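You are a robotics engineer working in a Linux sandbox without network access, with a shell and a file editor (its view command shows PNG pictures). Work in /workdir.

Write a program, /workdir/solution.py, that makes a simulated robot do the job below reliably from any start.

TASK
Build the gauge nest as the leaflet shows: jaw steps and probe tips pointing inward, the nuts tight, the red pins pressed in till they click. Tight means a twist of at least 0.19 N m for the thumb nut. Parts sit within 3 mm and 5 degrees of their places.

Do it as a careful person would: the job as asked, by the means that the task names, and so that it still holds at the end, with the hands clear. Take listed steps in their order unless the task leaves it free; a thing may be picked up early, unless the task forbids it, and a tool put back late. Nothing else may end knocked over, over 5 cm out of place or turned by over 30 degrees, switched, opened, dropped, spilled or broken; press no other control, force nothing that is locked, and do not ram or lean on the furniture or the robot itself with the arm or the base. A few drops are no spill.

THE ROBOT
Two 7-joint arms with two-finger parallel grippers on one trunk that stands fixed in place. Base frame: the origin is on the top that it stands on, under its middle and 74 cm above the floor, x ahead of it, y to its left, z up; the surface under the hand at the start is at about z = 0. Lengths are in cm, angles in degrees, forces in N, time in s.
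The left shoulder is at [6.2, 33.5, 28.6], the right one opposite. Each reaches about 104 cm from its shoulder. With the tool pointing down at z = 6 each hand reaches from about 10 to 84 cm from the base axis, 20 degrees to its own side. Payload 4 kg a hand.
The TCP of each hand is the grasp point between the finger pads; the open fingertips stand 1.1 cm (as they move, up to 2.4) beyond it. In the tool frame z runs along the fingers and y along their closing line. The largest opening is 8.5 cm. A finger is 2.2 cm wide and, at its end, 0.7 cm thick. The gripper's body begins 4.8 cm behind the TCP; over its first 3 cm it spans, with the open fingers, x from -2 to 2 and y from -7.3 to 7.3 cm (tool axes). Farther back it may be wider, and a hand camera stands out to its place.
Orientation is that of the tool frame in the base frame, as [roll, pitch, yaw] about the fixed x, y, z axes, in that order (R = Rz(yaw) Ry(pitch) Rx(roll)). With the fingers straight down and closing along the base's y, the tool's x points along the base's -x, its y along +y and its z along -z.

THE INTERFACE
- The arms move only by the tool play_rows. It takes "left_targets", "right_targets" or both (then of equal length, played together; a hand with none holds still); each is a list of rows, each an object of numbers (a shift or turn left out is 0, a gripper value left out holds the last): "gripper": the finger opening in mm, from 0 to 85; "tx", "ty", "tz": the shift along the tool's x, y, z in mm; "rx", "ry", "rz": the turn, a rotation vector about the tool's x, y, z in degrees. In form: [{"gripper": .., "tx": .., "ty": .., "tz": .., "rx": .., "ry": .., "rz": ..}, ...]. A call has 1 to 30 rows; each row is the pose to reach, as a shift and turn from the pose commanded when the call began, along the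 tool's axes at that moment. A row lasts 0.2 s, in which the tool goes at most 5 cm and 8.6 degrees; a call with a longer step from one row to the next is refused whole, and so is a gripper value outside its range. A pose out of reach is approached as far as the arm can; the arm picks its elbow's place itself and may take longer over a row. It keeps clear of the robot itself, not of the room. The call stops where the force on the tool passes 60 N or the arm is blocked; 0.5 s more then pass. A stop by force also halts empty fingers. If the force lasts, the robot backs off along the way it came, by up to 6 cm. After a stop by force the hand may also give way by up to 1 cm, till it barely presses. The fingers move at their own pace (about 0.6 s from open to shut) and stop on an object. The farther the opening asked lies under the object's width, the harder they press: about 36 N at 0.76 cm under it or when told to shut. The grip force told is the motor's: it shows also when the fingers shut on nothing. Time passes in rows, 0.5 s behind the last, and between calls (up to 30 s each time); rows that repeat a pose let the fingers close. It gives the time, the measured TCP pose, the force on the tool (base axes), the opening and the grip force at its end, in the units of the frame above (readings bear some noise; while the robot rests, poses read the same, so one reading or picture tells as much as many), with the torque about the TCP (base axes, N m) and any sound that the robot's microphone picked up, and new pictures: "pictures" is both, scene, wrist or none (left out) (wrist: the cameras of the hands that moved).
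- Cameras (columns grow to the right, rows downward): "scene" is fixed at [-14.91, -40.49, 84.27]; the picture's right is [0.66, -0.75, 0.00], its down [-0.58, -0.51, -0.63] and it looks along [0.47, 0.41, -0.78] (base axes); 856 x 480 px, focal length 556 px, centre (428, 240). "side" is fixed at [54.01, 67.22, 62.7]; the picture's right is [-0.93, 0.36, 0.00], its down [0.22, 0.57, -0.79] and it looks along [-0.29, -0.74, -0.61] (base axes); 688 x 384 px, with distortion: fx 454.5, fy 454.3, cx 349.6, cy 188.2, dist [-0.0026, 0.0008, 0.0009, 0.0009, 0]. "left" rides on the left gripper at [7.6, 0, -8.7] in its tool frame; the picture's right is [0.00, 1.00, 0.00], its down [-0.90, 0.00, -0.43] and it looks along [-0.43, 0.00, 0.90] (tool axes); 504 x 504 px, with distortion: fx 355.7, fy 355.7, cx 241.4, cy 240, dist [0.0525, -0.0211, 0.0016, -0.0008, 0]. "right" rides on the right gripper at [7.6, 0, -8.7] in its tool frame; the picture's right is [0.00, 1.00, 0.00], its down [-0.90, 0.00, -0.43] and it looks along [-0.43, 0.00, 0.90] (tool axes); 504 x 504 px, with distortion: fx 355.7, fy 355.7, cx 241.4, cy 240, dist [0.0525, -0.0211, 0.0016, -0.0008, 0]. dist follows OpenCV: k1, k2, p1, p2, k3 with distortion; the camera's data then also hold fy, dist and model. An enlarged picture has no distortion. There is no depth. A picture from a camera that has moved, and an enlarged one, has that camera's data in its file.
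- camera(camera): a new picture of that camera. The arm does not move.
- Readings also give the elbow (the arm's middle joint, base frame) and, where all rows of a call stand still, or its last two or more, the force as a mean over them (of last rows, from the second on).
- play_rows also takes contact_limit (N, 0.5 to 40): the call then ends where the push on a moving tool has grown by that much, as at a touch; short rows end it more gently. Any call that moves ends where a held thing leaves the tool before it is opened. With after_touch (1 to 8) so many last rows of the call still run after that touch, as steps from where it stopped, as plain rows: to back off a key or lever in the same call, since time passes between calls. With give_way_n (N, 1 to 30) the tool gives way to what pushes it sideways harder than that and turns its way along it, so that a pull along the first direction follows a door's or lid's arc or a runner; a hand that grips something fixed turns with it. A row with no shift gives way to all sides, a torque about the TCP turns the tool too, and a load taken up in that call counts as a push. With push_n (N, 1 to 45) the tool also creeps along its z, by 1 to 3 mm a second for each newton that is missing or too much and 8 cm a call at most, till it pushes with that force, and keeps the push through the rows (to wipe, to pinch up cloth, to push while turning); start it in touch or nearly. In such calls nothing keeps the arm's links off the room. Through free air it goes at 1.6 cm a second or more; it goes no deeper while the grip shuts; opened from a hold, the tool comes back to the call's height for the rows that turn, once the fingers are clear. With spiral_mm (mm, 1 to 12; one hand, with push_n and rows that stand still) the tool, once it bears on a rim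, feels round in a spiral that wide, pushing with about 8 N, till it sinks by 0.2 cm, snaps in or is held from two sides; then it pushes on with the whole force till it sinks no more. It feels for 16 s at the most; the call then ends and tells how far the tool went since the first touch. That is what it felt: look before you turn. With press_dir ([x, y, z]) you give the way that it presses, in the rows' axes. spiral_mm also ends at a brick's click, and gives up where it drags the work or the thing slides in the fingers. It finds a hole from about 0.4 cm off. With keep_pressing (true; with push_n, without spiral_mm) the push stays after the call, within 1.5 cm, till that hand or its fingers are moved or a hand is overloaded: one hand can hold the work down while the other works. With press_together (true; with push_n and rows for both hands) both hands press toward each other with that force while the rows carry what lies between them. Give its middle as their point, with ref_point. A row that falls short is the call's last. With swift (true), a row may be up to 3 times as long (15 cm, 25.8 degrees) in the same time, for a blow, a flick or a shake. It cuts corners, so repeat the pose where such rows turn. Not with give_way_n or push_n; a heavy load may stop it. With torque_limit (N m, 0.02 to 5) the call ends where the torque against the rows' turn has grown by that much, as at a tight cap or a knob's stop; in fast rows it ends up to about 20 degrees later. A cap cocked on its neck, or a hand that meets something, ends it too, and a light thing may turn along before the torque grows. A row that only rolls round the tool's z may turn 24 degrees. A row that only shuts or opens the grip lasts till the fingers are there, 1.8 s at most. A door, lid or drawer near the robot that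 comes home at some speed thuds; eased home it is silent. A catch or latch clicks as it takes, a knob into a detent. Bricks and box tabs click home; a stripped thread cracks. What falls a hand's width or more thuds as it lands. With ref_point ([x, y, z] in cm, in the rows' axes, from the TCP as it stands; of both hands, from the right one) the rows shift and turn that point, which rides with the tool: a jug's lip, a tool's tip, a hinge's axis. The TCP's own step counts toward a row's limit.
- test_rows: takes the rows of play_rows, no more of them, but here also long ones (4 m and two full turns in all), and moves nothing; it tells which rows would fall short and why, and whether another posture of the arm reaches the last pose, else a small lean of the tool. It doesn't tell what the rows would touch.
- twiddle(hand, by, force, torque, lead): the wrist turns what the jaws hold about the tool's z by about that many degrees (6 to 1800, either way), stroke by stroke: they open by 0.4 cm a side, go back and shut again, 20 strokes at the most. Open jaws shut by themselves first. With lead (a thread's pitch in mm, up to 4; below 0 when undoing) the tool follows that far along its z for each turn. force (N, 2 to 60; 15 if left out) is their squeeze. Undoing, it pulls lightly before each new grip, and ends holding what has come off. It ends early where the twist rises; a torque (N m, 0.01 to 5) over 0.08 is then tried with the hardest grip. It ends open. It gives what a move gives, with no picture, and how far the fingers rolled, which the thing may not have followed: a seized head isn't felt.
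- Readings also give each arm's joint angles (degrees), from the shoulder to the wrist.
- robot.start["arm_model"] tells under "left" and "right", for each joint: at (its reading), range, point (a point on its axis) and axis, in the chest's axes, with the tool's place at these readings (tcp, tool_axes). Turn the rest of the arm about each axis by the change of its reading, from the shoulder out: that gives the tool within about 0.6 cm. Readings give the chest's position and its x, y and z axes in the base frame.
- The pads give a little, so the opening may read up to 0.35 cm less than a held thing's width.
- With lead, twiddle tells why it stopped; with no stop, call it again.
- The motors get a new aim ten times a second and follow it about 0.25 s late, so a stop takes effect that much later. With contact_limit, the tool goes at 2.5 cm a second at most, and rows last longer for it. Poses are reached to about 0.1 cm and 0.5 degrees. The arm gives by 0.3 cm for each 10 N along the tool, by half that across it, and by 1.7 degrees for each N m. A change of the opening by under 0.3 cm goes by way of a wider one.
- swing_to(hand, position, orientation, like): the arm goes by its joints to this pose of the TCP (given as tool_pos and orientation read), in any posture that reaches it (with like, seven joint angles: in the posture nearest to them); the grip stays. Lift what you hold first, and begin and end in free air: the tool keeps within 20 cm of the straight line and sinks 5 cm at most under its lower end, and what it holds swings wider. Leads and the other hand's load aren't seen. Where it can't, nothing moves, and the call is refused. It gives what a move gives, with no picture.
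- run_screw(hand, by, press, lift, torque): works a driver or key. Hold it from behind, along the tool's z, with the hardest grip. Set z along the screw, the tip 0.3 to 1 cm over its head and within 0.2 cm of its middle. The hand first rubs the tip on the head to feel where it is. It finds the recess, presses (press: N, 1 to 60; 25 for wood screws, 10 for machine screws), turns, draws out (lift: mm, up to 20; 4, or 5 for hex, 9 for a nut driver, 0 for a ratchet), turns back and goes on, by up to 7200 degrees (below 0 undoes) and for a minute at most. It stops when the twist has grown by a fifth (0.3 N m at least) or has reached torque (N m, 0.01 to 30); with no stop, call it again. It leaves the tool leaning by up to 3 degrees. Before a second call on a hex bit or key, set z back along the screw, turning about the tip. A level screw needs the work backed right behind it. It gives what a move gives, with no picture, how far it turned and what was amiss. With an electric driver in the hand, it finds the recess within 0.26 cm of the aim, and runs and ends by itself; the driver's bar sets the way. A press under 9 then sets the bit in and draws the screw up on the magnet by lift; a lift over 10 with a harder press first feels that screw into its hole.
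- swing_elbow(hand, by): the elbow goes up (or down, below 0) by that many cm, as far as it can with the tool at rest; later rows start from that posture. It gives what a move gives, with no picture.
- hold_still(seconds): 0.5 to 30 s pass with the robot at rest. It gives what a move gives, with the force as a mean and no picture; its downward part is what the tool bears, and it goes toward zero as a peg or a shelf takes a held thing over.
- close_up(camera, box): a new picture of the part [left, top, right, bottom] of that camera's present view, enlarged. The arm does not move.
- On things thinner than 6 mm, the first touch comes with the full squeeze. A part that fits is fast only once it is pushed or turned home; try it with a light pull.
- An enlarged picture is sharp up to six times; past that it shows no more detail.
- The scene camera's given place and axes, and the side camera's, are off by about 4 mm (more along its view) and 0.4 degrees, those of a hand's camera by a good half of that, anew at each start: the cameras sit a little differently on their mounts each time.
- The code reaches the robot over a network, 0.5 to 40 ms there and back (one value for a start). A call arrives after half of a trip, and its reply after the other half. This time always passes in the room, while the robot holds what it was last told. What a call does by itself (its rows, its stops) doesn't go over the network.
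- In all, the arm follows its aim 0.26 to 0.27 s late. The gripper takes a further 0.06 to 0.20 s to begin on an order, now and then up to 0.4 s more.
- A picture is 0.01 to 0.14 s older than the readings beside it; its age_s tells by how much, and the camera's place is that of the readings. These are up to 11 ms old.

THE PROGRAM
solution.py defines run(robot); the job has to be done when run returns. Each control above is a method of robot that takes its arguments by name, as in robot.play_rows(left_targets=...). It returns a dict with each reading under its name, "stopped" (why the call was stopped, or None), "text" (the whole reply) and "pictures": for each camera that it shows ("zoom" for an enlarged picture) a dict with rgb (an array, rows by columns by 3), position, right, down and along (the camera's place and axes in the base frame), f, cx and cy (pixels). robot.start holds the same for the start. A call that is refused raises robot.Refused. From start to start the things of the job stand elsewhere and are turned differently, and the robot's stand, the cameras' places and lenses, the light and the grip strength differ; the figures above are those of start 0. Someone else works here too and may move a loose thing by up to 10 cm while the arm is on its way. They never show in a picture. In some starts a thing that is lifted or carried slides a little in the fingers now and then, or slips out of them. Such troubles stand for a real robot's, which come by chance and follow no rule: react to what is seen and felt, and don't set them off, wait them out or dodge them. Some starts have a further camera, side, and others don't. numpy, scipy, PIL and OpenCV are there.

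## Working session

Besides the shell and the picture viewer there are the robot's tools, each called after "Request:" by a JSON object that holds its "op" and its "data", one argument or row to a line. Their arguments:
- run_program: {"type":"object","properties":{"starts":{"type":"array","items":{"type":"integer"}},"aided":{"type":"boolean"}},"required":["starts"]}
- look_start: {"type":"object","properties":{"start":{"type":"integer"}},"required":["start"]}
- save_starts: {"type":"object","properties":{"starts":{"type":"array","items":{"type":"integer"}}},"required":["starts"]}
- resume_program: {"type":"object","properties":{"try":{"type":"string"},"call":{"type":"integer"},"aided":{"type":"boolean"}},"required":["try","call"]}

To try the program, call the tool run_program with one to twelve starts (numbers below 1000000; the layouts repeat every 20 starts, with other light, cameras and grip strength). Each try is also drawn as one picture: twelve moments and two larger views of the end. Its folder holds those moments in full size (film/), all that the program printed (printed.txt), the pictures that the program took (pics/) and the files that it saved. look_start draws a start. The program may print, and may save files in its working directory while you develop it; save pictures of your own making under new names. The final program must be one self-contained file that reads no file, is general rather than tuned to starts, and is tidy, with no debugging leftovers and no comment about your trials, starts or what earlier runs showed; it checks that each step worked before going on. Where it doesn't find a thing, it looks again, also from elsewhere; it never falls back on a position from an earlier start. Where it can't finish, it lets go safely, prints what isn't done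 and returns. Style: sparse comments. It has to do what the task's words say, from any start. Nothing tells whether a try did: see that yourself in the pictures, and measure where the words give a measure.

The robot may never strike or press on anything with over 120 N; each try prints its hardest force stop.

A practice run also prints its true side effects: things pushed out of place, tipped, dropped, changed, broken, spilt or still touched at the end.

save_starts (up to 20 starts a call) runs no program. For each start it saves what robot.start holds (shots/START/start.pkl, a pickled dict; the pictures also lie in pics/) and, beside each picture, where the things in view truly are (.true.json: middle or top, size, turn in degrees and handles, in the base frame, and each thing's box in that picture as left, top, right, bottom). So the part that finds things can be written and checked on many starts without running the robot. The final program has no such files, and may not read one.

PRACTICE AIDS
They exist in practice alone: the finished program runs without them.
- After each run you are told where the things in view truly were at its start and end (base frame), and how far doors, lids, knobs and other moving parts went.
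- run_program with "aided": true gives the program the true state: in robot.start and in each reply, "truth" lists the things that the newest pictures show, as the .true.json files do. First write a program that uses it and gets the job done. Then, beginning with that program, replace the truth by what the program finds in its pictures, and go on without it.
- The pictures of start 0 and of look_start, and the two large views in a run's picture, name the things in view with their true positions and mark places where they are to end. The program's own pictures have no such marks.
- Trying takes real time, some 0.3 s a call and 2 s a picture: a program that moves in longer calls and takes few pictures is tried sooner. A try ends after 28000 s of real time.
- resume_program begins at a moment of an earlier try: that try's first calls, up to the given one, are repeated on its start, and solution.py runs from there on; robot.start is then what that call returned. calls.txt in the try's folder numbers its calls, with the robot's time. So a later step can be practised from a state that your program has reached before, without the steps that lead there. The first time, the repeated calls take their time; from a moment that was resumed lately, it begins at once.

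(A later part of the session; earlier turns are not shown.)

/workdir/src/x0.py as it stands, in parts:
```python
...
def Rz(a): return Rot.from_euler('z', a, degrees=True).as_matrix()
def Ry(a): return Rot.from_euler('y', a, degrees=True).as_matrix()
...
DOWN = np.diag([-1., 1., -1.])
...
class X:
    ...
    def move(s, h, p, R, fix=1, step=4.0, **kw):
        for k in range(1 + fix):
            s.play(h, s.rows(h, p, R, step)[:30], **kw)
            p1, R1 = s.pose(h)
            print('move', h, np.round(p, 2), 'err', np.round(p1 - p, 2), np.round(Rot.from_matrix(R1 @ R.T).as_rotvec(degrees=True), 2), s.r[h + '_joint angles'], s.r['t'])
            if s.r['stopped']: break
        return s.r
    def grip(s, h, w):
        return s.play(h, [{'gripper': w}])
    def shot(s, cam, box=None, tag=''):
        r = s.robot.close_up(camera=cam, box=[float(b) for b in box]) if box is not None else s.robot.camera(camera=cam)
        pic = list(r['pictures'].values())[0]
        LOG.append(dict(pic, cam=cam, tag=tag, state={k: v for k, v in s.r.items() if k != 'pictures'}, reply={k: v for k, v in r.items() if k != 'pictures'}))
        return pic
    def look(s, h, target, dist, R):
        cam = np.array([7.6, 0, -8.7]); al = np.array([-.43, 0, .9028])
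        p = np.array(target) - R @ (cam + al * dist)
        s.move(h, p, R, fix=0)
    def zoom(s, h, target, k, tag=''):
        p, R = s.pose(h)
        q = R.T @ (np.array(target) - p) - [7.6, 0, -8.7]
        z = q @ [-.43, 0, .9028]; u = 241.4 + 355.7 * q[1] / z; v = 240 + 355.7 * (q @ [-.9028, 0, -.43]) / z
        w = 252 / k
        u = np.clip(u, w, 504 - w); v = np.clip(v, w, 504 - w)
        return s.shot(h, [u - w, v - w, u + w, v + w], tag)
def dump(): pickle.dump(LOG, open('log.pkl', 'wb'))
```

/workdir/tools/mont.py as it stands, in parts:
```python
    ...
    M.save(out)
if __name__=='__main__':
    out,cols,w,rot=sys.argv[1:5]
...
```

```bash
cd /workdir; cat > tools/lm.py <<'EOF'
import pickle,sys,re
import numpy as np, cv2
from PIL import Image
def load(run):
    import glob
    d=glob.glob(f'/workdir/runs/{int(run):03d}_*')[0]
    return pickle.load(open(d+'/log.pkl','rb'))
def sheet(ims,out,cols=3,w=None,labels=None,gamma=1):
    ims=[np.array(i) for i in ims]
    if w: ims=[cv2.resize(i,(w,int(i.shape[0]*w/i.shape[1])),interpolation=cv2.INTER_AREA) for i in ims]
    if gamma!=1: ims=[(255*(i/255.)**gamma).astype(np.uint8) for i in ims]
    W=max(i.shape[1] for i in ims);H=max(i.shape[0] for i in ims)
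    rows=(len(ims)+cols-1)//cols
    M=np.zeros((H*rows,W*cols,3),np.uint8)
    for k,i in enumerate(ims):
        i=np.ascontiguousarray(i)
        if labels: cv2.putText(i,str(labels[k]),(3,14),0,0.5,(255,255,0),1)
        M[(k//cols)*H:(k//cols)*H+i.shape[0],(k%cols)*W:(k%cols)*W+i.shape[1]]=i
    Image.fromarray(M).save(out)
if __name__=='__main__':
    L=load(sys.argv[1]); pat=sys.argv[2]
    cols=int(sys.argv[3]) if len(sys.argv)>3 else 3
    w=int(sys.argv[4]) if len(sys.argv)>4 else 0
    g=float(sys.argv[5]) if len(sys.argv)>5 else 1
    S=[(i,p) for i,p in enumerate(L) if re.search(pat,f"#{i}# "+p['tag'])]
    sheet([p['rgb'] for i,p in S],'/workdir/v/a.png',cols,w or None,[f"{i} {p['tag']}" for i,p in S],g)
    print(len(S))
EOF
python3 tools/lm.py 5 'cradle120 (0 25|60 25|60 -10|120 -10|120 25|150|210)|cradle240 (150|210)' 3 0 0.55
```

```text
9
```

View /workdir/v/a.png

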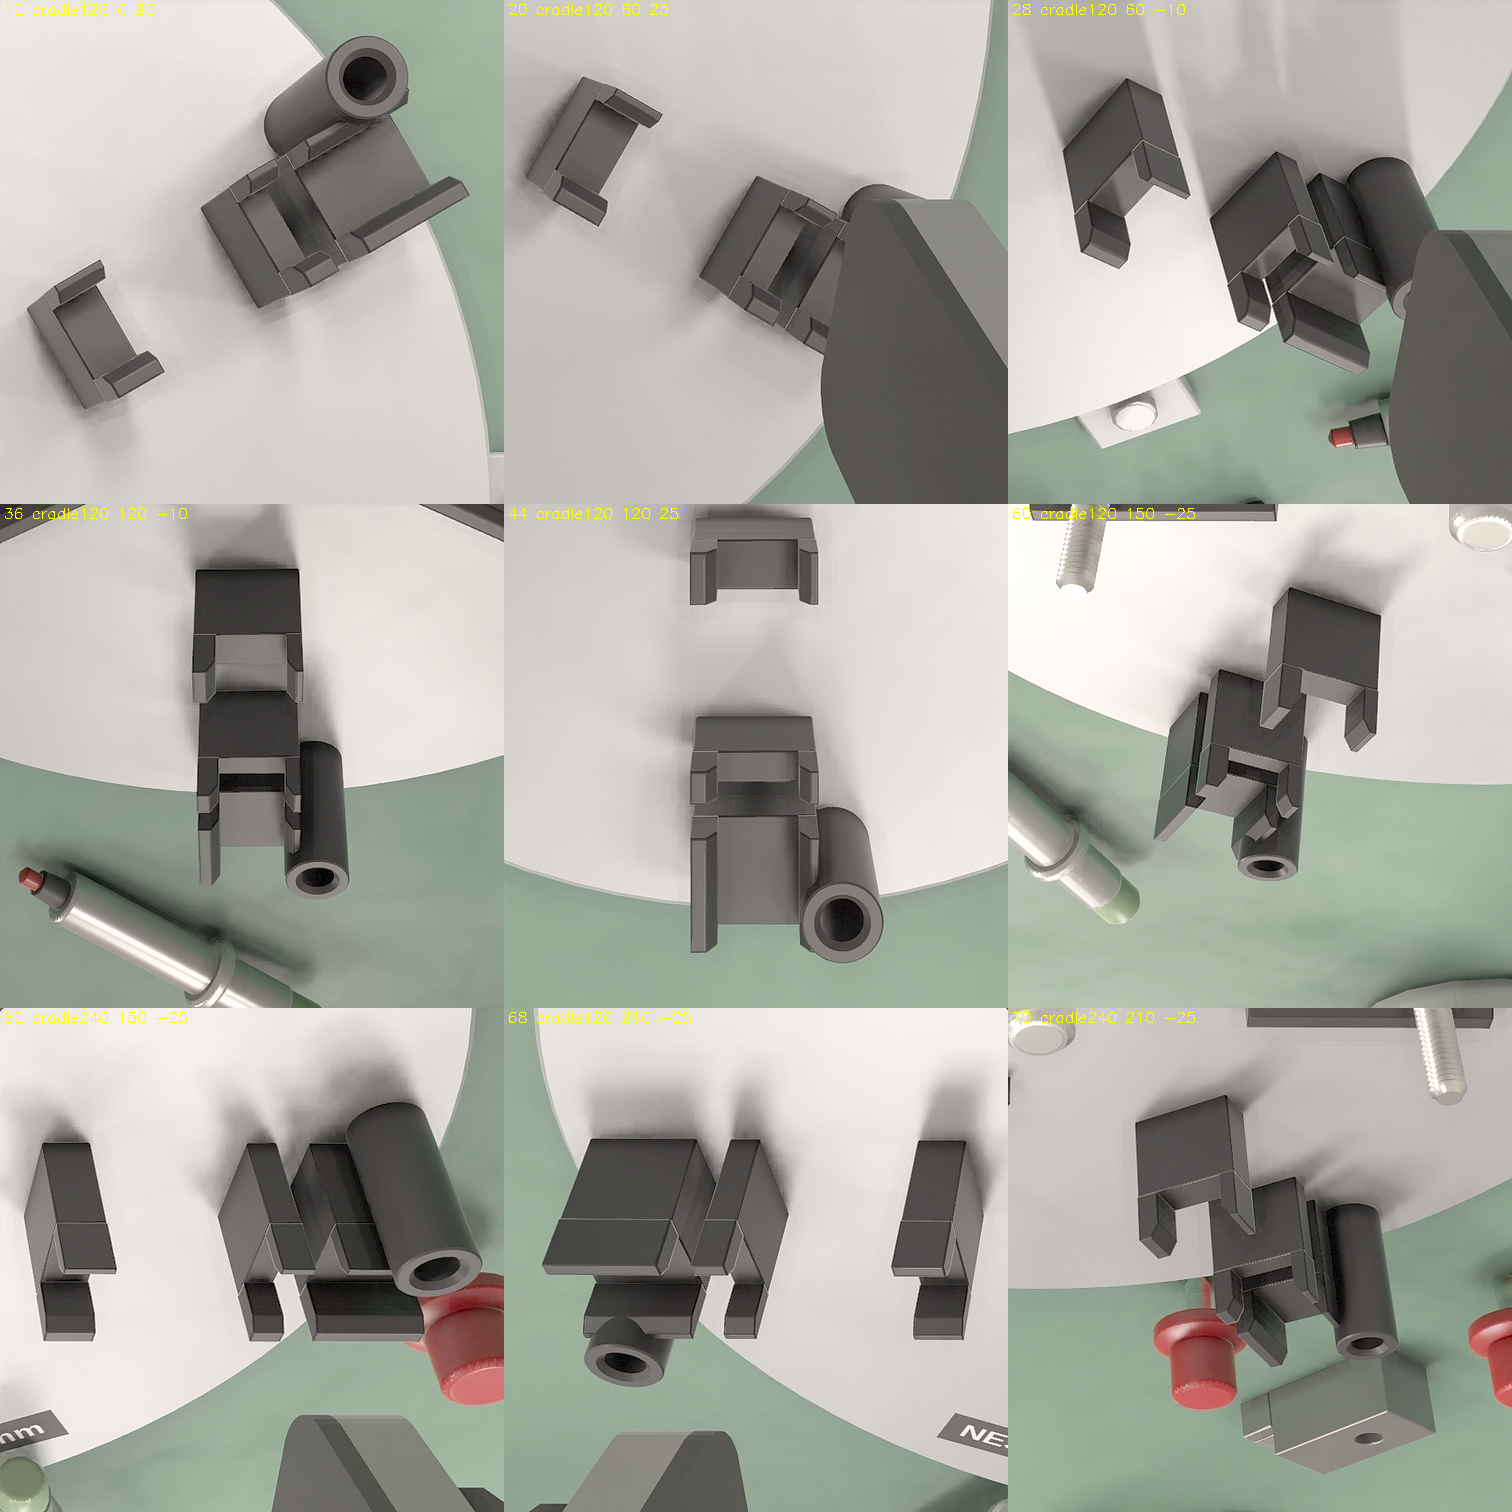

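```bash
cd /workdir; cat src/x0.py > solution.py; cat >> solution.py <<'EOF'
def run(robot):
    x = X(robot)
    x.move('right', [30, -45, 30], DOWN, fix=0)
    C = np.array([33, 18, 1.2])
    x.move('left', [30, 18, 24], DOWN, fix=0)
    def views(h, P, items, vs, d=24):
        for yaw, tilt in vs:
            R = Rz(yaw) @ DOWN @ Ry(tilt)
            x.look(h, P, d, R)
            x.r = x.robot.hold_still(seconds=0.5)
            for n, (q, k) in items.items():
                x.zoom(h, q, k, f'{n} {yaw} {tilt}')
    views('left', [27, 35, 1], {'probe': ([25.4, 35, .8], 3.4), 'probetip': ([22.5, 35.5, .8], 6), 'probeend': ([28, 34.6, .8], 6), 'rest': ([38,41.5,1.3],1.8)}, [(0, 20), (90, 20), (90, -20), (180, 0), (120,-25)])
    views('left', [24, 3, 1], {'jaw': ([19.9, 1.3, .9], 5.5), 'pin': ([26.7, 1.4, 1.5], 6)}, [(120, 0), (180, -25), (210, -40), (260, -25), (200, 20)])
    x.move('left', [30, 35, 30], Rz(180) @ DOWN, fix=0)
    x.move('right', [30, -18, 25], DOWN, fix=0)
    views('right', [33, -16, 1], {'cone': ([27.3, -12.4, 2.6], 4), 'nut': ([37.8, -22.8, .9], 6), 'stand': ([40.5,-6.5,1.3], 2.3)}, [(0, 0), (60, 20), (60, -30), (120, -35), (100, 0)], 26)
    x.move('right', [30, -18, 25], Rz(90) @ DOWN, fix=0)
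    for w in (85, 60, 40, 30, 20, 12, 0):
        x.grip('right', w); print(x.r['right_gripper_width'], x.r['t'])
        x.shot('right', [0,0,504,504], f'fingers {w}')
        x.shot('scene', tag=f'scene {w}')
    dump()
EOF
```

```text
(no output)
```

Request:
{"op": "run_program", "data": {
  "starts": [7]
}}

```text
start 7: the program ran to its end; ended at 66 s after 101 calls; force stops 0; side effects: none; picture: runs/006_start7/film.png
truly, at the start (base frame, cm): centring cone middle [27.3, -12.4, 2.6], turned -83.0 degrees; stepped jaw middle [52.3, -11.4, 0.9], turned -160.0 degrees; gauge probe middle [18.2, 17.9, 1.2], turned -18.0 degrees; stepped jaw middle [9.7, -3.7, 0.9], turned 82.0 degrees; gauge probe middle [25.4, 35.0, 0.8], turned 171.0 degrees; stepped jaw middle [19.9, 1.3, 0.9], turned -12.0 degrees; gauge probe middle [39.2, 32.1, 0.8], turned 125.0 degrees; thumb nut middle [40.3, 5.4, 0.9], turned 24.0 degrees; locking pin middle [26.7, 1.4, 1.5], turned -126.0 degrees; thumb nut middle [53.0, -23.1, 0.9], turned 43.0 degrees; locking pin middle [44.5, -3.2, 1.5], turned -164.0 degrees; thumb nut middle [37.8, -22.8, 0.9], turned -158.0 degrees; locking pin middle [22.9, 7.7, 1.5], turned -123.0 degrees; leaflet middle [59.2, 14.4, 13.3], turned -85.0 degrees; pin stand middle [40.5, -6.5, 1.3], turned -90.0 degrees; probe rest middle [38.0, 41.5, 1.3], turned -90.0 degrees
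truly, at the end (base frame, cm): centring cone middle [27.3, -12.4, 2.6], turned -83.0 degrees; stepped jaw middle [52.3, -11.4, 0.9], turned -160.0 degrees; gauge probe middle [18.2, 17.9, 1.2], turned -18.0 degrees; stepped jaw middle [9.7, -3.7, 0.9], turned 82.0 degrees; gauge probe middle [25.4, 35.0, 0.8], turned 171.0 degrees; stepped jaw middle [19.9, 1.3, 0.9], turned -12.0 degrees; gauge probe middle [39.2, 32.1, 0.8], turned 125.0 degrees; thumb nut middle [40.3, 5.4, 0.9], turned 24.0 degrees; locking pin middle [26.7, 1.4, 1.5], turned -126.0 degrees; thumb nut middle [53.0, -23.1, 0.9], turned 43.0 degrees; locking pin middle [44.5, -3.2, 1.5], turned -164.0 degrees; thumb nut middle [37.8, -22.8, 0.9], turned -158.0 degrees; locking pin middle [22.9, 7.7, 1.5], turned -123.0 degrees; probe rest middle [38.0, 41.5, 1.3], turned -90.0 degrees; steel ring middle [-3.7, -60.4, 37.5], turned -110.0 degrees; leaflet middle [59.2, 14.4, 13.3], turned -85.0 degrees
  0.02 -0.01] [-0.18  0.   -0.02] [15.7, 44.7, -35.8, 93.9, 6.9, 65.6, -50.5] 28.3
move left [33.02  8.21  9.19] err [-0.01  0.01  0.06] [-0.13 -0.08 -0.17] [-3.9, 50.1, -35.5, 101.4, -7.1, 58.7, -51.3] 31.0
move left [25.38 10.82 11.6 ] err [-0.04 -0.07  0.05] [0.03 0.18 0.52] [-7.9, 21.4, -38.8, 141.0, -37.3, 17.3, -73.3] 34.0
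move left [22.23  2.36 14.12] err [-0.05 -0.02 -0.02] [-0.02 -0.22 -0.33] [72.4, 21.7, -9.3, 120.0, 32.5, 47.3, -125.0] 37.6
move left [30 35 30] err [-0.11 -0.08  0.05] [-0.4  0.1  0.2] [44.3, -12.9, 39.9, 116.4, 8.1, 73.8, -7.6] 41.5
STOP stopped in row 2 (right hand): the arm was blocked (upper arm on something outside); the commanded pose is now the measured one
move right [ 30 -18  25] err [ -1.27 -25.66   4.8 ] [ 0.1  0.1 -0.9] [63.1, -26.6, 60.5, 115.7, 23.3, 79.2, 169.0] 43.2
STOP stopped in row 2 (right hand): the arm was blocked (upper arm on something outside); the commanded pose is now the measured one
move right [ 29.42 -16.    15.77] err [ -0.84 -26.7   13.41] [-0.09  0.4  -1.8 ] [61.8, -24.7, 59.7, 117.2, 21.8, 77.3, 168.5] 44.9
STOP stopped in row 2 (right hand): the arm was blocked (upper arm on something outside); the commanded pose is now the measured one
move right [ 33.84 -14.54  16.11] err [ -6.21 -27.11  12.56] [  9.44 -17.66 -60.12] [62.8, -25.9, 57.2, 119.2, 22.4, 77.7, 165.4] 47.6
STOP stopped in row 2 (right hand): the arm was blocked (upper arm on something outside); the commanded pose is now the measured one
move right [ 27.76 -25.08  12.  ] err [ -1.41 -15.96  15.9 ] [-16.01  26.81 -57.34] [62.8, -29.7, 53.4, 122.4, 24.2, 77.4, 162.3] 50.5
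STOP stopped in row 2 (right hand): the arm was blocked (upper arm on something outside); the commanded pose is now the measured one
move right [ 38.7  -25.88  11.05] err [-12.08 -14.73  16.33] [ -35.67   19.29 -111.4 ] [60.8, -28.2, 53.5, 123.3, 22.8, 74.7, 167.7] 53.3
STOP stopped in row 2 (right hand): the arm was blocked (upper arm on something outside); the commanded pose is now the measured one
move right [ 33.62 -19.53  15.77] err [ -7.85 -20.24  11.02] [ 1.050e+00 -7.000e-02 -9.189e+01] [63.0, -30.4, 51.7, 125.3, 23.8, 75.1, 166.5] 56.1
STOP stopped in row 2 (right hand): the arm was blocked (upper arm on something outside); the commanded pose is now the measured one
move right [ 30 -18  25] err [ -5.36 -21.12   1.71] [  1.01  -0.14 -79.59] [63.4, -32.5, 48.6, 126.7, 24.1, 76.4, 165.0] 58.9
8.5 59.7
5.99 60.7
3.98 61.7
3.01 62.7
2.01 63.7
1.19 64.7
0.01 65.8
```

View /workdir/runs/006_start7/film.png

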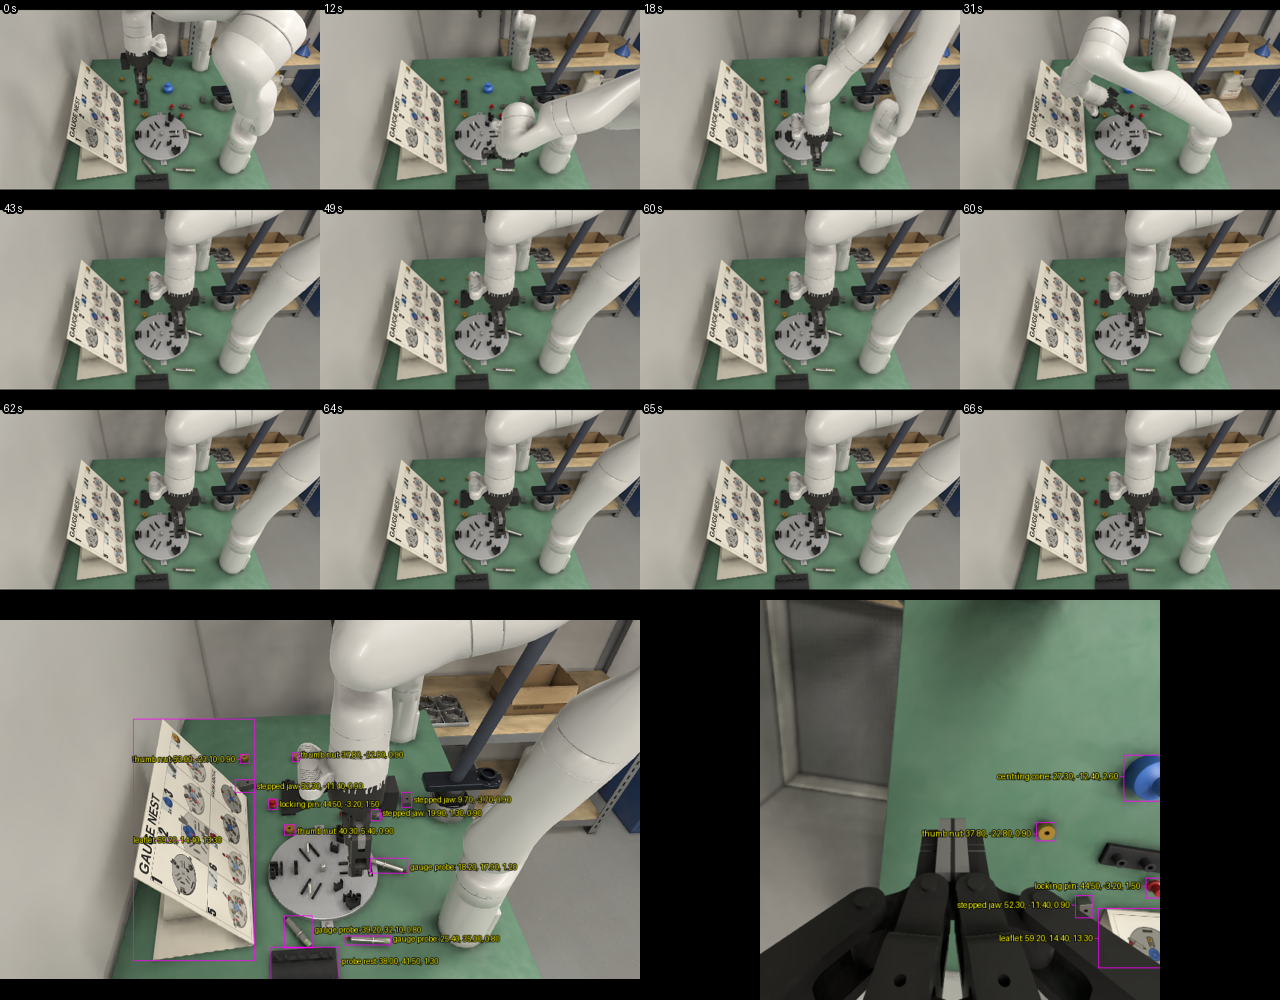

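```bash
cd /workdir; head -12 runs/006_start7/printed.txt; python3 tools/lm.py 6 '#(4|5|6|8|9|10|20|21|22|23|24|25)#' 4 0 0.7
```

```text
STOP stopped in row 10 (right hand): the arm was blocked (forearm on something outside); the commanded pose is now the measured one
move right [ 30 -45  30] err [-0.06  0.11 -0.03] [0.1 0.  0.1] [64.7, -25.3, 65.2, 113.6, 23.2, 78.6, 173.4] 3.5
move left [30 18 24] err [ 0.07  0.02 -0.04] [ 0.2 -0.1  0.1] [-37.2, 29.9, -96.5, 116.9, 32.0, 70.1, 107.5] 4.9
move left [28.88 35.   14.12] err [ 0.   -0.08  0.02] [-0.56 -0.1   0.  ] [-54.1, 53.0, -84.8, 120.9, 41.4, 78.8, 126.2] 6.6
move left [27.   36.88 14.12] err [-0.07  0.02 -0.06] [0.3  0.09 0.07] [-90.8, 36.3, -79.9, 134.3, 23.3, 45.5, 84.3] 10.8
move left [27.   28.01 12.25] err [0.02 0.01 0.09] [ 0.  -0.   0.2] [-4.4, 24.4, -51.9, 134.9, 41.2, 54.1, 10.5] 14.0
move left [29.72 35.   13.97] err [ 0.06 -0.06 -0.08] [-0.  -0.1 -0.1] [-36.4, 9.9, -35.1, 135.9, 9.6, 36.2, -6.0] 18.1
move left [30.97 28.12 11.6 ] err [-0.01 -0.01 -0.08] [-0.05  0.29  0.13] [-3.3, 34.0, -42.0, 120.2, 34.5, 64.2, -2.1] 21.6
move left [25.36  0.64 13.97] err [-0.08 -0.01  0.03] [ 0.26  0.15 -0.2 ] [24.8, 31.0, -48.3, 112.4, 30.0, 50.3, -28.9] 24.9
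move left [31.95  3.   11.6 ] err [-0.02  0.02 -0.01] [-0.18  0.   -0.02] [15.7, 44.7, -35.8, 93.9, 6.9, 65.6, -50.5] 28.3
move left [33.02  8.21  9.19] err [-0.01  0.01  0.06] [-0.13 -0.08 -0.17] [-3.9, 50.1, -35.5, 101.4, -7.1, 58.7, -51.3] 31.0
move left [25.38 10.82 11.6 ] err [-0.04 -0.07  0.05] [0.03 0.18 0.52] [-7.9, 21.4, -38.8, 141.0, -37.3, 17.3, -73.3] 34.0
12
```

View /workdir/v/a.png

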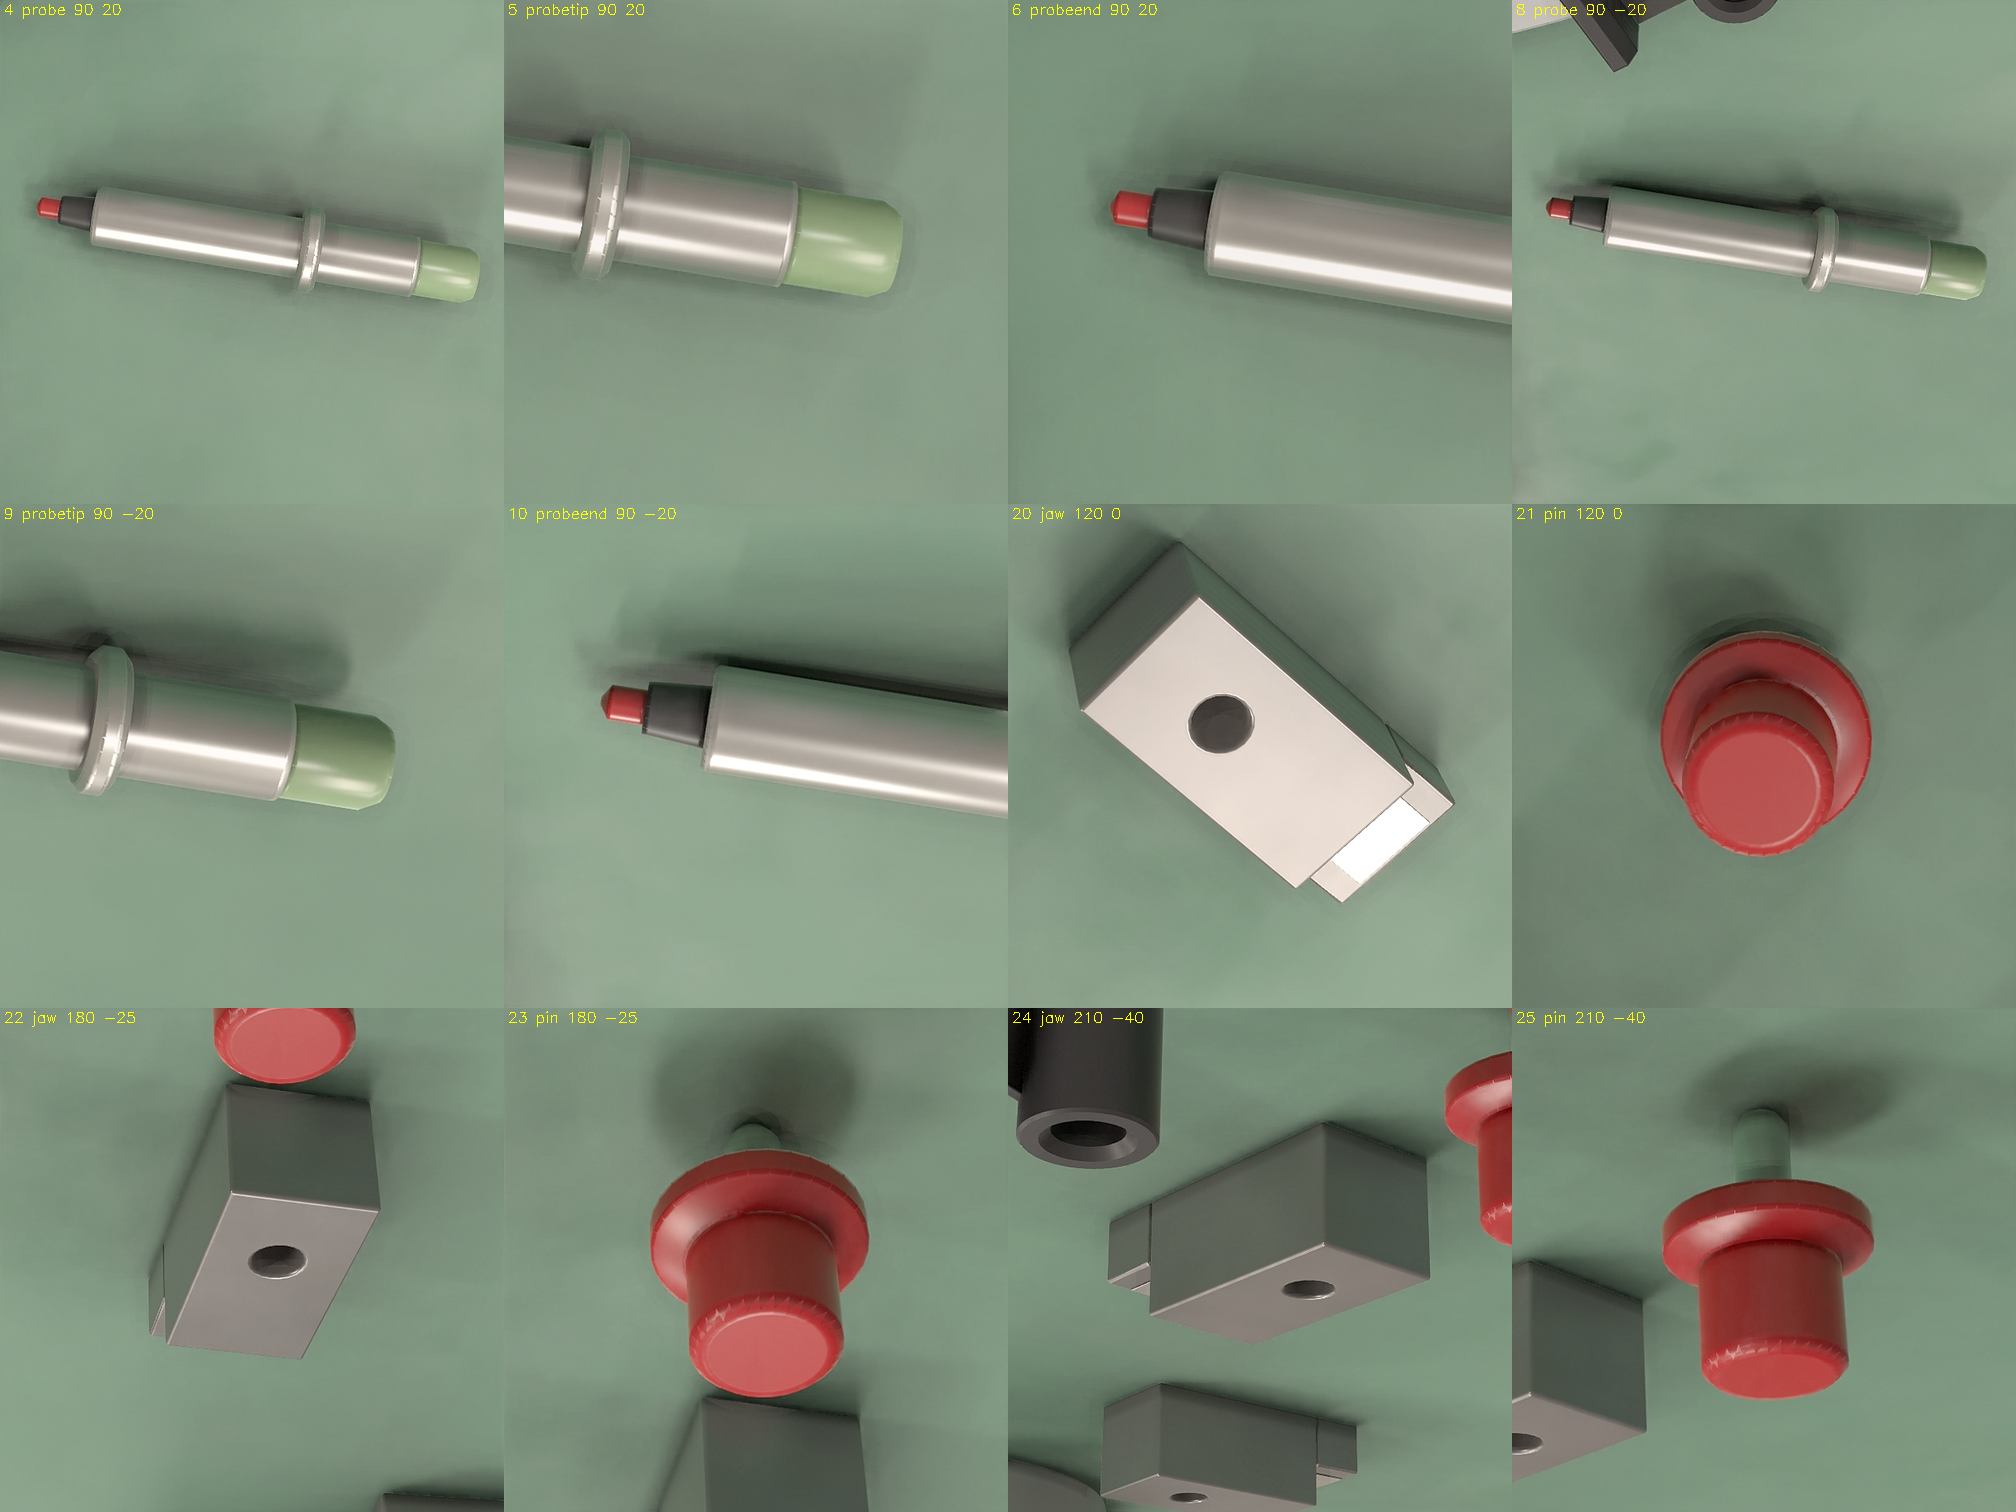

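```bash
cd /workdir; python3 tools/lm.py 5 '#(9|13|59|57|67|73)#' 3 0 0.8; cat > /tmp/t.py <<'EOF'
import sys; sys.path.insert(0,'/workdir/tools')
from lm import *
L=load(5)
def ray(i,u,v):
    p=L[i]; d=p['along']+p['right']*(u-p['cx'])/p['f']+p['down']*(v-p['cy'])/p['f']; return p['position'],d/np.linalg.norm(d)
def loc(P,a):
    q=P-[33,18,0]; c,s=np.cos(np.radians(a)),np.sin(np.radians(a)); return np.round([q[0]*c+q[1]*s,-q[0]*s+q[1]*c,q[2]],2)
def onz(i,u,v,z,a):
    o,d=ray(i,u,v); return loc(o+d*(z-o[2])/d[2],a)
def tri(obs,a):
    A=np.zeros((3,3));b=np.zeros(3)
    for i,u,v in obs:
        o,d=ray(i,u,v);M=np.eye(3)-np.outer(d,d);A+=M;b+=M@o
    return loc(np.linalg.solve(A,b),a)
if __name__=='__main__':
  print('socket top',tri([(12,367,77),(36,317,877-504),(44,842-504,922-504),(60,1267-1008,866-504),(68,625-504,1361-1008)],120))
  for n,(u,v) in dict(a=(589,1139),b=(696,1139),c=(731,1140),d=(759,1140),e=(918,1141),f=(965,1141),g=(788,1215),h=(983,1215)).items(): print(n,onz(68,u-504,v-1008,1.2,120))
  for z in (2.6,2.8,3.0): print(z,onz(68,558-504,1219-1008,z,120))
  for z in (3.6,3.8,4.0): print(z,onz(68,544-504,1267-1008,z,120),onz(68,583-504,1337-1008,z,120))
  for u,v in((196,570),(298,569)): print(onz(36,u,v-504,1.2,120))
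  for u,v in((804,922),(883,922),(820,922),(864,922)): print(onz(44,u-504,v-504,4.3,120))
  for u,v in((691,950),(706,950),(716,950)): print(onz(44,u-504,v-504,3.8,120))
EOF
python3 /tmp/t.py
```

```text
6
socket top [11.19  1.36  3.98]
a [11.75 -0.99  1.2 ]
b [10.   -1.01  1.2 ]
c [ 9.43 -0.99  1.2 ]
d [ 8.97 -0.99  1.2 ]
e [ 6.38 -0.99  1.2 ]
f [ 5.61 -1.    1.2 ]
g [8.98 0.96 1.2 ]
h [5.61 0.93 1.2 ]
2.6 [11.96 -0.65  2.6 ]
2.8 [11.81 -0.9   2.8 ]
3.0 [11.66 -1.16  3.  ]
3.6 [11.85 -0.71  3.6 ] [11.91  1.21  3.6 ]
3.8 [11.7  -0.98  3.8 ] [11.75  0.91  3.8 ]
4.0 [11.54 -1.25  4.  ] [11.59  0.62  4.  ]
[ 5.56 -0.99  1.2 ]
[5.55 0.94 1.2 ]
[10.93  0.75  4.3 ]
[10.93  1.94  4.3 ]
[10.93  0.99  4.3 ]
[10.93  1.65  4.3 ]
[11.59 -0.97  3.8 ]
[11.59 -0.74  3.8 ]
[11.59 -0.58  3.8 ]
```

View /workdir/v/a.png

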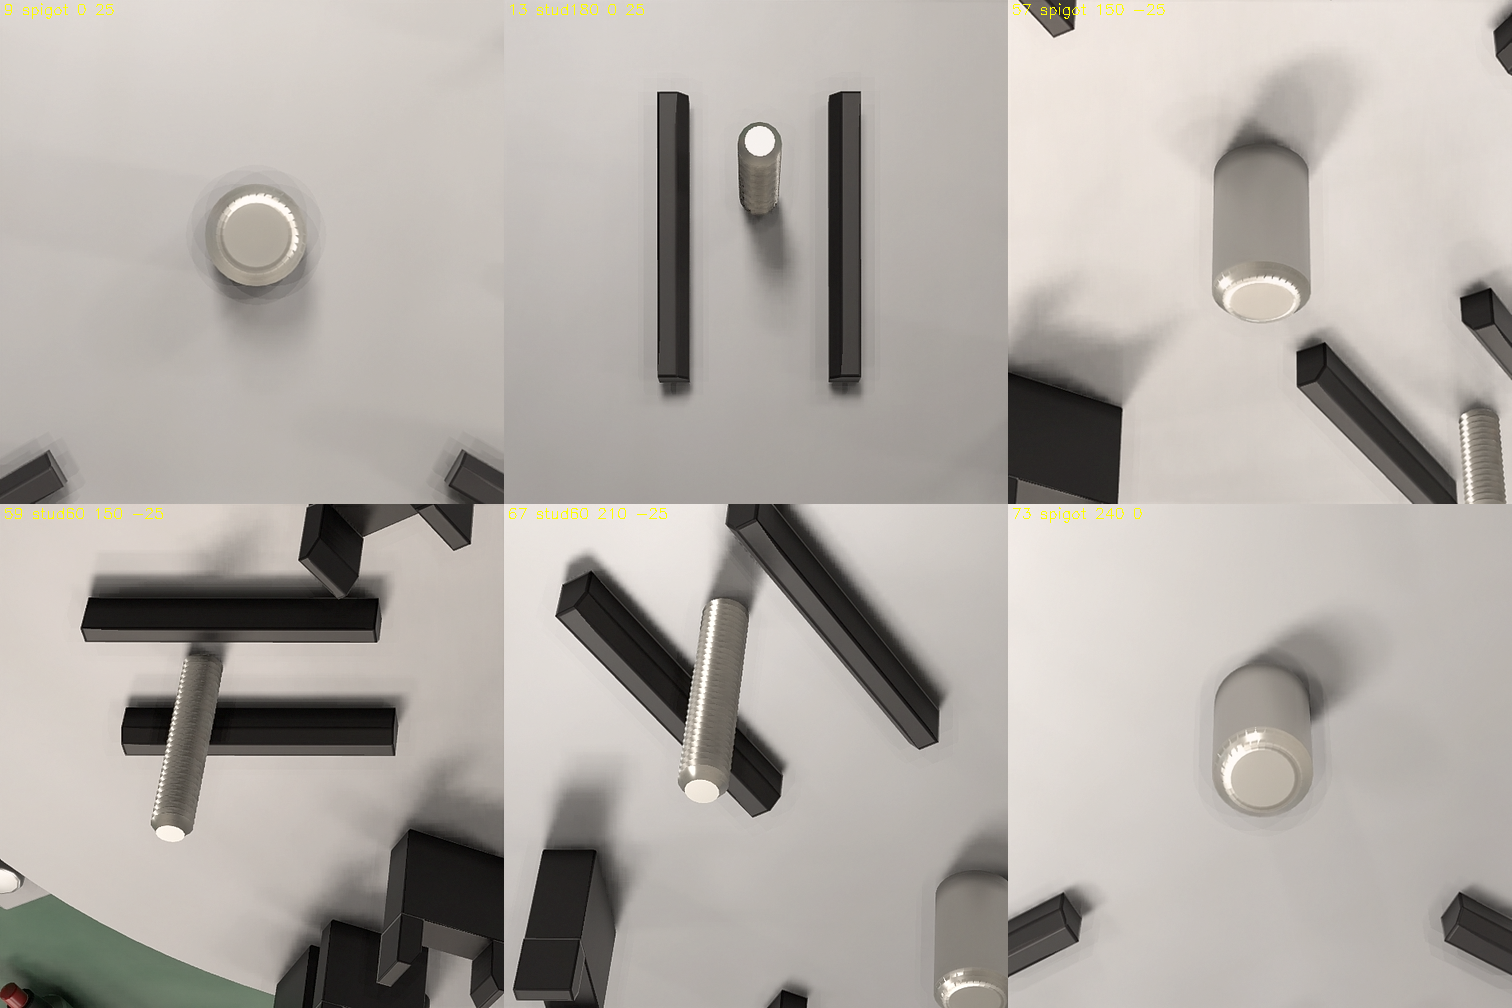

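```bash
cd /workdir; cat > src/a_geom.py <<'EOF'
"""Builds the gauge nest: cone, jaws, thumb nuts, probes, locking pins.

Lengths are in cm and angles in degrees. A pose is a 4x4 matrix.
"""
import math

import cv2
import numpy as np
from scipy import ndimage
from scipy.spatial.transform import Rotation

X, Y, Z = np.eye(3)


# ---------------------------------------------------------------- poses

def unit(v):
    v = np.asarray(v, float)
    return v / (np.linalg.norm(v, axis=-1, keepdims=True) + 1e-12)


def rot(axis, angle):
    x, y, z = unit(axis)
    k = np.array([[0, -z, y], [z, 0, -x], [-y, x, 0]])
    a = math.radians(angle)
    return np.eye(3) + math.sin(a) * k + (1 - math.cos(a)) * k @ k


def pose(p=(0, 0, 0), R=None):
    T = np.eye(4)
    T[:3, 3] = p
    if R is not None:
        T[:3, :3] = R
    return T


def turn(axis, angle):
    return pose(R=rot(axis, angle))


def inv(T):
    return pose(-T[:3, :3].T @ T[:3, 3], T[:3, :3].T)


def apply(T, P):
    return np.asarray(P, float) @ T[:3, :3].T + T[:3, 3]


def shifted(T, d):
    return pose(T[:3, 3] + d, T[:3, :3])


def nudge(v):
    """Pose of a shift v[:3] and a rotation vector v[3:] in radians."""
    return pose(v[:3], Rotation.from_rotvec(v[3:]).as_matrix())


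def rotvec(R):
    return Rotation.from_matrix(R).as_rotvec(degrees=True)


def angle_between(a, b):
    return math.degrees(math.acos(np.clip(unit(a) @ unit(b), -1, 1)))


def align(a, b):
    """The smallest rotation that takes direction a to direction b."""
    axis = np.cross(unit(a), unit(b))
    if np.linalg.norm(axis) < 1e-6:
        axis = np.cross(a, X if abs(unit(a)[0]) < 0.9 else Y)
    return rot(axis, angle_between(a, b))


def heading(v):
    return math.degrees(math.atan2(v[1], v[0]))


def polar(r, angle, z=0.0):
    return np.array([r * math.cos(math.radians(angle)), r * math.sin(math.radians(angle)), z])


def wrap(a):
    return (a + 180) % 360 - 180


def norm(v):
    return float(np.linalg.norm(v))


# ---------------------------------------------------------------- solids

class Shape:
    """A union of convex pieces, with the edges that show in a picture."""

    def __init__(self, step=0.25):
        self.step = step
        self.pieces, self.tints, self.hulls, self.cones = [], [], [], []
        self.points, self.tangents = np.zeros((0, 3)), np.zeros((0, 3))

    def _piece(self, normals, anchors, corners, tint, T):
        n = unit(normals) @ T[:3, :3].T
        self.pieces.append((n, np.sum(n * apply(T, anchors), 1)))
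        self.hulls.append(apply(T, corners))
        self.tints.append(tint)
        self.centres = np.array([h.mean(0) for h in self.hulls])
        self.radii = np.array([np.linalg.norm(h - c, axis=1).max() for h, c in zip(self.hulls, self.centres)])
        self.reach = float((np.linalg.norm(self.centres, axis=1) + self.radii).max())

    def _edge(self, P, tangents, T):
        self.points = np.vstack([self.points, apply(T, P)])
        self.tangents = np.vstack([self.tangents, unit(tangents) @ T[:3, :3].T])

    def _count(self, length, least):
        return max(least, int(length / self.step))

    def line(self, a, b, T=np.eye(4)):
        a, b = np.asarray(a, float), np.asarray(b, float)
        n = self._count(norm(b - a), 1)
        self._edge(a + np.outer((np.arange(n) + 0.5) / n, b - a), np.tile(b - a, (n, 1)), T)
        return self

    def ring(self, r, z, T=np.eye(4)):
        n = min(self._count(6.3 * r, 12), 120)
        a = np.arange(n) * 2 * math.pi / n
        self._edge(np.c_[r * np.cos(a), r * np.sin(a), np.full(n, z)], np.c_[-np.sin(a), np.cos(a), 0 * a], T)
        return self

    def prism(self, x0, x1, section, tint, T=np.eye(4), edges=True):
        """A convex (y, z) section drawn out along x."""
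        s = np.array(section, float)
        d = np.roll(s, -1, 0) - s
        n = np.c_[d[:, 1], -d[:, 0]]
        n *= np.sign(np.sum(n * (s - s.mean(0)), 1))[:, None]
        a, b = np.c_[np.full(len(s), x0), s], np.c_[np.full(len(s), x1), s]
        self._piece(np.vstack([np.c_[np.zeros(len(s)), n], -X, X]), np.vstack([a, a[0], b[0]]),
                    np.vstack([a, b]), tint, T)
        for i in range(len(s) if edges else 0):
            self.line(a[i], b[i], T).line(a[i - 1], a[i], T).line(b[i - 1], b[i], T)
        return self

    def box(self, x, y, z, tint, T=np.eye(4), edges=True):
        return self.prism(*x, [(y[0], z[0]), (y[1], z[0]), (y[1], z[1]), (y[0], z[1])], tint, T, edges)

    def lathe(self, profile, tint, T=np.eye(4), edges=True, sides=20):
        """A convex (radius, z) profile turned about z."""
        a = np.arange(sides) * 2 * math.pi / sides
        out = np.c_[np.cos(a), np.sin(a), 0 * a]
        normals, anchors = [[-Z, Z]], [[Z * profile[0][1], Z * profile[-1][1]]]
        for (r0, z0), (r1, z1) in zip(profile, profile[1:]):
            normals.append(out * (z1 - z0) + Z * (r0 - r1))
            anchors.append(out * r0 + Z * z0)
            if edges:
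                self.cones.append((T, r0, z0, r1, z1, self._count(z1 - z0, 1)))
        self._piece(np.vstack(normals), np.vstack(anchors), np.vstack([out * r + Z * z for r, z in profile]), tint, T)
        for r, z in profile if edges else ():
            self.ring(r, z, T)
        return self

    def outline(self, eye):
        """Points on all edges and contours, with their tangents, for a camera at eye."""
        P, D = [self.points], [self.tangents]
        for T, r0, z0, r1, z1, n in self.cones:
            e = apply(inv(T), eye)
            c = (r0 + (r1 - r0) * (e[2] - z0) / (z1 - z0)) / (math.hypot(e[0], e[1]) + 1e-9)
            for side in (-1, 1):
                a = heading(e) + side * math.degrees(math.acos(np.clip(c, -1, 1)))
                p0, p1 = apply(T, [polar(r0, a, z0), polar(r1, a, z1)])
                P.append(p0 + np.outer((np.arange(n) + 0.5) / n, p1 - p0))
                D.append(np.tile(unit(p1 - p0) * (abs(c) < 0.97), (n, 1)))
        return np.vstack(P), np.vstack(D)

    def cast(self, eye, rays):
        """Distance, piece and normal of the first hit along each unit ray."""
        far = np.full(len(rays), np.inf)
        piece, normal = np.full(len(rays), -1), np.zeros((len(rays), 3))
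        to = self.centres - eye
        near = np.sum(to * to, 1) - (rays @ to.T) ** 2 < self.radii ** 2 * 1.1
        for k in np.flatnonzero(near.any(0)):
            n, d = self.pieces[k]
            i = np.flatnonzero(near[:, k])
            rate = rays[i] @ n.T + 1e-12
            t = (d - n @ eye) / rate
            ins = np.where(rate < 0, t, -np.inf)
            enter = ins.max(1)
            hit = (enter < np.where(rate > 0, t, np.inf).min(1)) & (enter > 0) & (enter < far[i])
            far[i[hit]], piece[i[hit]], normal[i[hit]] = enter[hit], k, n[ins.argmax(1)[hit]]
        return far, piece, normal

    def distance(self, P, limit=2.0):
        """Distance of each point from the surface, negative inside and at most limit."""
        out = np.full(len(P), limit)
        for k, (n, d) in enumerate(self.pieces):
            i = np.flatnonzero(np.sum((P - self.centres[k]) ** 2, 1) < (self.radii[k] + limit) ** 2)
            if len(i):
                out[i] = np.minimum(out[i], (P[i] @ n.T - d).max(1))
        return out
EOF
cat > tools/meas.py <<'EOF'
import sys; sys.path[:0]=['/workdir/tools','/workdir/src']
from lm import *
from a_geom import *
from scipy.optimize import least_squares
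def campose(p):
    R=np.c_[p['right'],p['down'],p['along']]; u,_,v=np.linalg.svd(R); return pose(p['position'],u@v)
def proj(p,C,P):
    q=apply(inv(C),P); return q[:,:2]/q[:,2:]*p['f']+[p['cx'],p['cy']]
def samples(p,C,shape,T):
    eye=apply(inv(T),C[:3,3]); P,D=shape.outline(eye)
    ray=unit(P-eye); dist=np.linalg.norm(P-eye,axis=1); side=np.cross(ray,D); ok=np.linalg.norm(side,axis=1)>.3; side=unit(side)
    fa,pa,na=shape.cast(eye,unit(P+.025*side-eye)); fb,pb,nb=shape.cast(eye,unit(P-.025*side-eye))
    near=np.minimum(fa,fb)
    ok&=(near>dist-.15)&(near<dist+.3)
    with np.errstate(invalid='ignore'): jump=np.abs(fa-fb)>.3
    tn=np.array(shape.tints+['none'])
    ok&=jump|(np.sum(na*nb,1)<.85)|(tn[pa]!=tn[pb])
    W=apply(T,P); uv=proj(p,C,W); n=unit(proj(p,C,apply(T,P+.02*side))-uv)
    ok&=(uv>8).all(1)&(uv<495).all(1)
    return ok,uv,n,tn[pa],tn[pb]
def search(p,uv,n,rng):
    if 'F' not in p: p['F']=cv2.GaussianBlur(np.sqrt(p['rgb'].astype(np.float32)+4),(0,0),.8)
    s=np.arange(-rng-1,rng+1.01,.5); g=(uv[:,None]+n[:,None]*s[None,:,None]).astype(np.float32)
    t=np.c_[-n[:,1],n[:,0]][:,None].astype(np.float32)
    pr=sum(cv2.remap(p['F'],g+k*t,None,cv2.INTER_LINEAR,borderMode=cv2.BORDER_REPLICATE) for k in(-1.5,0,1.5))/3
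    d=np.linalg.norm(pr[:,2:]-pr[:,:-2],axis=2); s=s[1:-1]
    pk=(d[:,1:-1]>=d[:,2:])&(d[:,1:-1]>=d[:,:-2])
    k=(np.where(pk,d[:,1:-1],0)*np.exp(-.5*(s[1:-1]/rng)**2)).argmax(1)+1; i=np.arange(len(k))
    a,b,c=d[i,k-1],d[i,k],d[i,k+1]
    return s[k]+.25*np.clip((a-c)/(a-2*b+c-1e-9),-2,2),b*pk[i,k-1]
def fit(views,build,par,free,ranges=(12,8,5,3,2),thr=.25,use=None,prior=None,quiet=False):
    """build(par)->list of (shape,T); par has m0..m5 mount"""
    def mount(par): return nudge(np.array([par.get(f'm{i}',0) for i in range(6)])*[1,1,1,.01745,.01745,.01745])
    for rng in ranges:
        obs=[];B=build(par)
        for p in views:
          for bi,(sh,T) in enumerate(B):
            if 'only' in p and p['only']!=bi: continue
            C=campose(p)@mount(par); ok,uv,n,ta,tb=samples(p,C,sh,T)
            if use: ok&=use(ta,tb)
            i=np.flatnonzero(ok)
            if not len(i): continue
            off,st=search(p,uv[i]+par.get('px',0),n[i],rng); g=st>thr
            obs.append((p,bi,i[g],(uv[i]+par.get('px',0)+n[i]*off[:,None])[g],n[i][g],np.minimum(st[g],1.5)**.5,uv[i]))
        counts=[];oc=Shape._count
        def rec(s,l,m): counts.append(oc(s,l,m)); return counts[-1]
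        Shape._count=rec; build(par); 
        def res(x,split=False):
            q=dict(par,**dict(zip(free,x))); it=iter(counts); Shape._count=lambda s,l,m:next(it); B=build(q); M=mount(q); out=[]
            for p,bi,i,tg,n,w,_ in obs:
                sh,T=B[bi]; C=campose(p)@M; P,_=sh.outline(apply(inv(T),C[:3,3]))
                out.append(np.sum((proj(p,C,apply(T,P[i]))+q.get('px',0)-tg)*n,1)*w)
            if split: return out
            return np.concatenate(out+[(x-x0)*3])
        x0=np.array([par[k] for k in free],float)
        r=least_squares(res,x0,loss='cauchy',f_scale=rng/4,max_nfev=6,diff_step=None,x_scale=.1)
        sp=res(r.x,True); Shape._count=oc
        par.update(dict(zip(free,r.x)))
        if not quiet: print(rng,len(r.fun),'med',np.round(np.median(np.abs(r.fun)),3))
    print({k:round(float(par[k]),3) for k in free})
    return obs,sp,mount(par)
def overlay(views,build,par,M,gamma=.6):
    ims=[]
    for p in views:
        im=(255*(p['rgb']/255.)**gamma).astype(np.uint8).copy()
        for sh,T in build(par):
            ok,uv,n,_,_=samples(p,campose(p)@M,sh,T)
            for u in uv[ok]+par.get('px',0): cv2.circle(im,(int(round(u[0])),int(round(u[1]))),1,(255,0,255),-1)
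        ims.append(im)
    return ims
EOF
cat > /tmp/fp.py <<'EOF'
import sys; sys.path[:0]=['/workdir/tools']
from meas import *
exec(open('/tmp/t.py').read().split("if __name")[0])
print('stud',tri([(13,759-504,140),(59,171,833-504),(67,702-504,790-504)][1:],60), 'spig',tri([(9,256,235),(57,1261-1008,300),(73,1262-1008,779-504)],0))
for u,v in((658,92),(688,95),(830,95),(860,92),(658,381),(860,381)): print(onz(13,u-504,v,1.6,180))
EOF
python3 /tmp/fp.py
```

```text
stud [6.39 0.02 4.25] spig [-0.15  0.03  3.05]
[8.14 1.47 1.6 ]
[8.1  1.03 1.6 ]
[ 8.09 -1.09  1.6 ]
[ 8.14 -1.54  1.6 ]
[3.84 1.48 1.6 ]
[ 3.83 -1.53  1.6 ]
```

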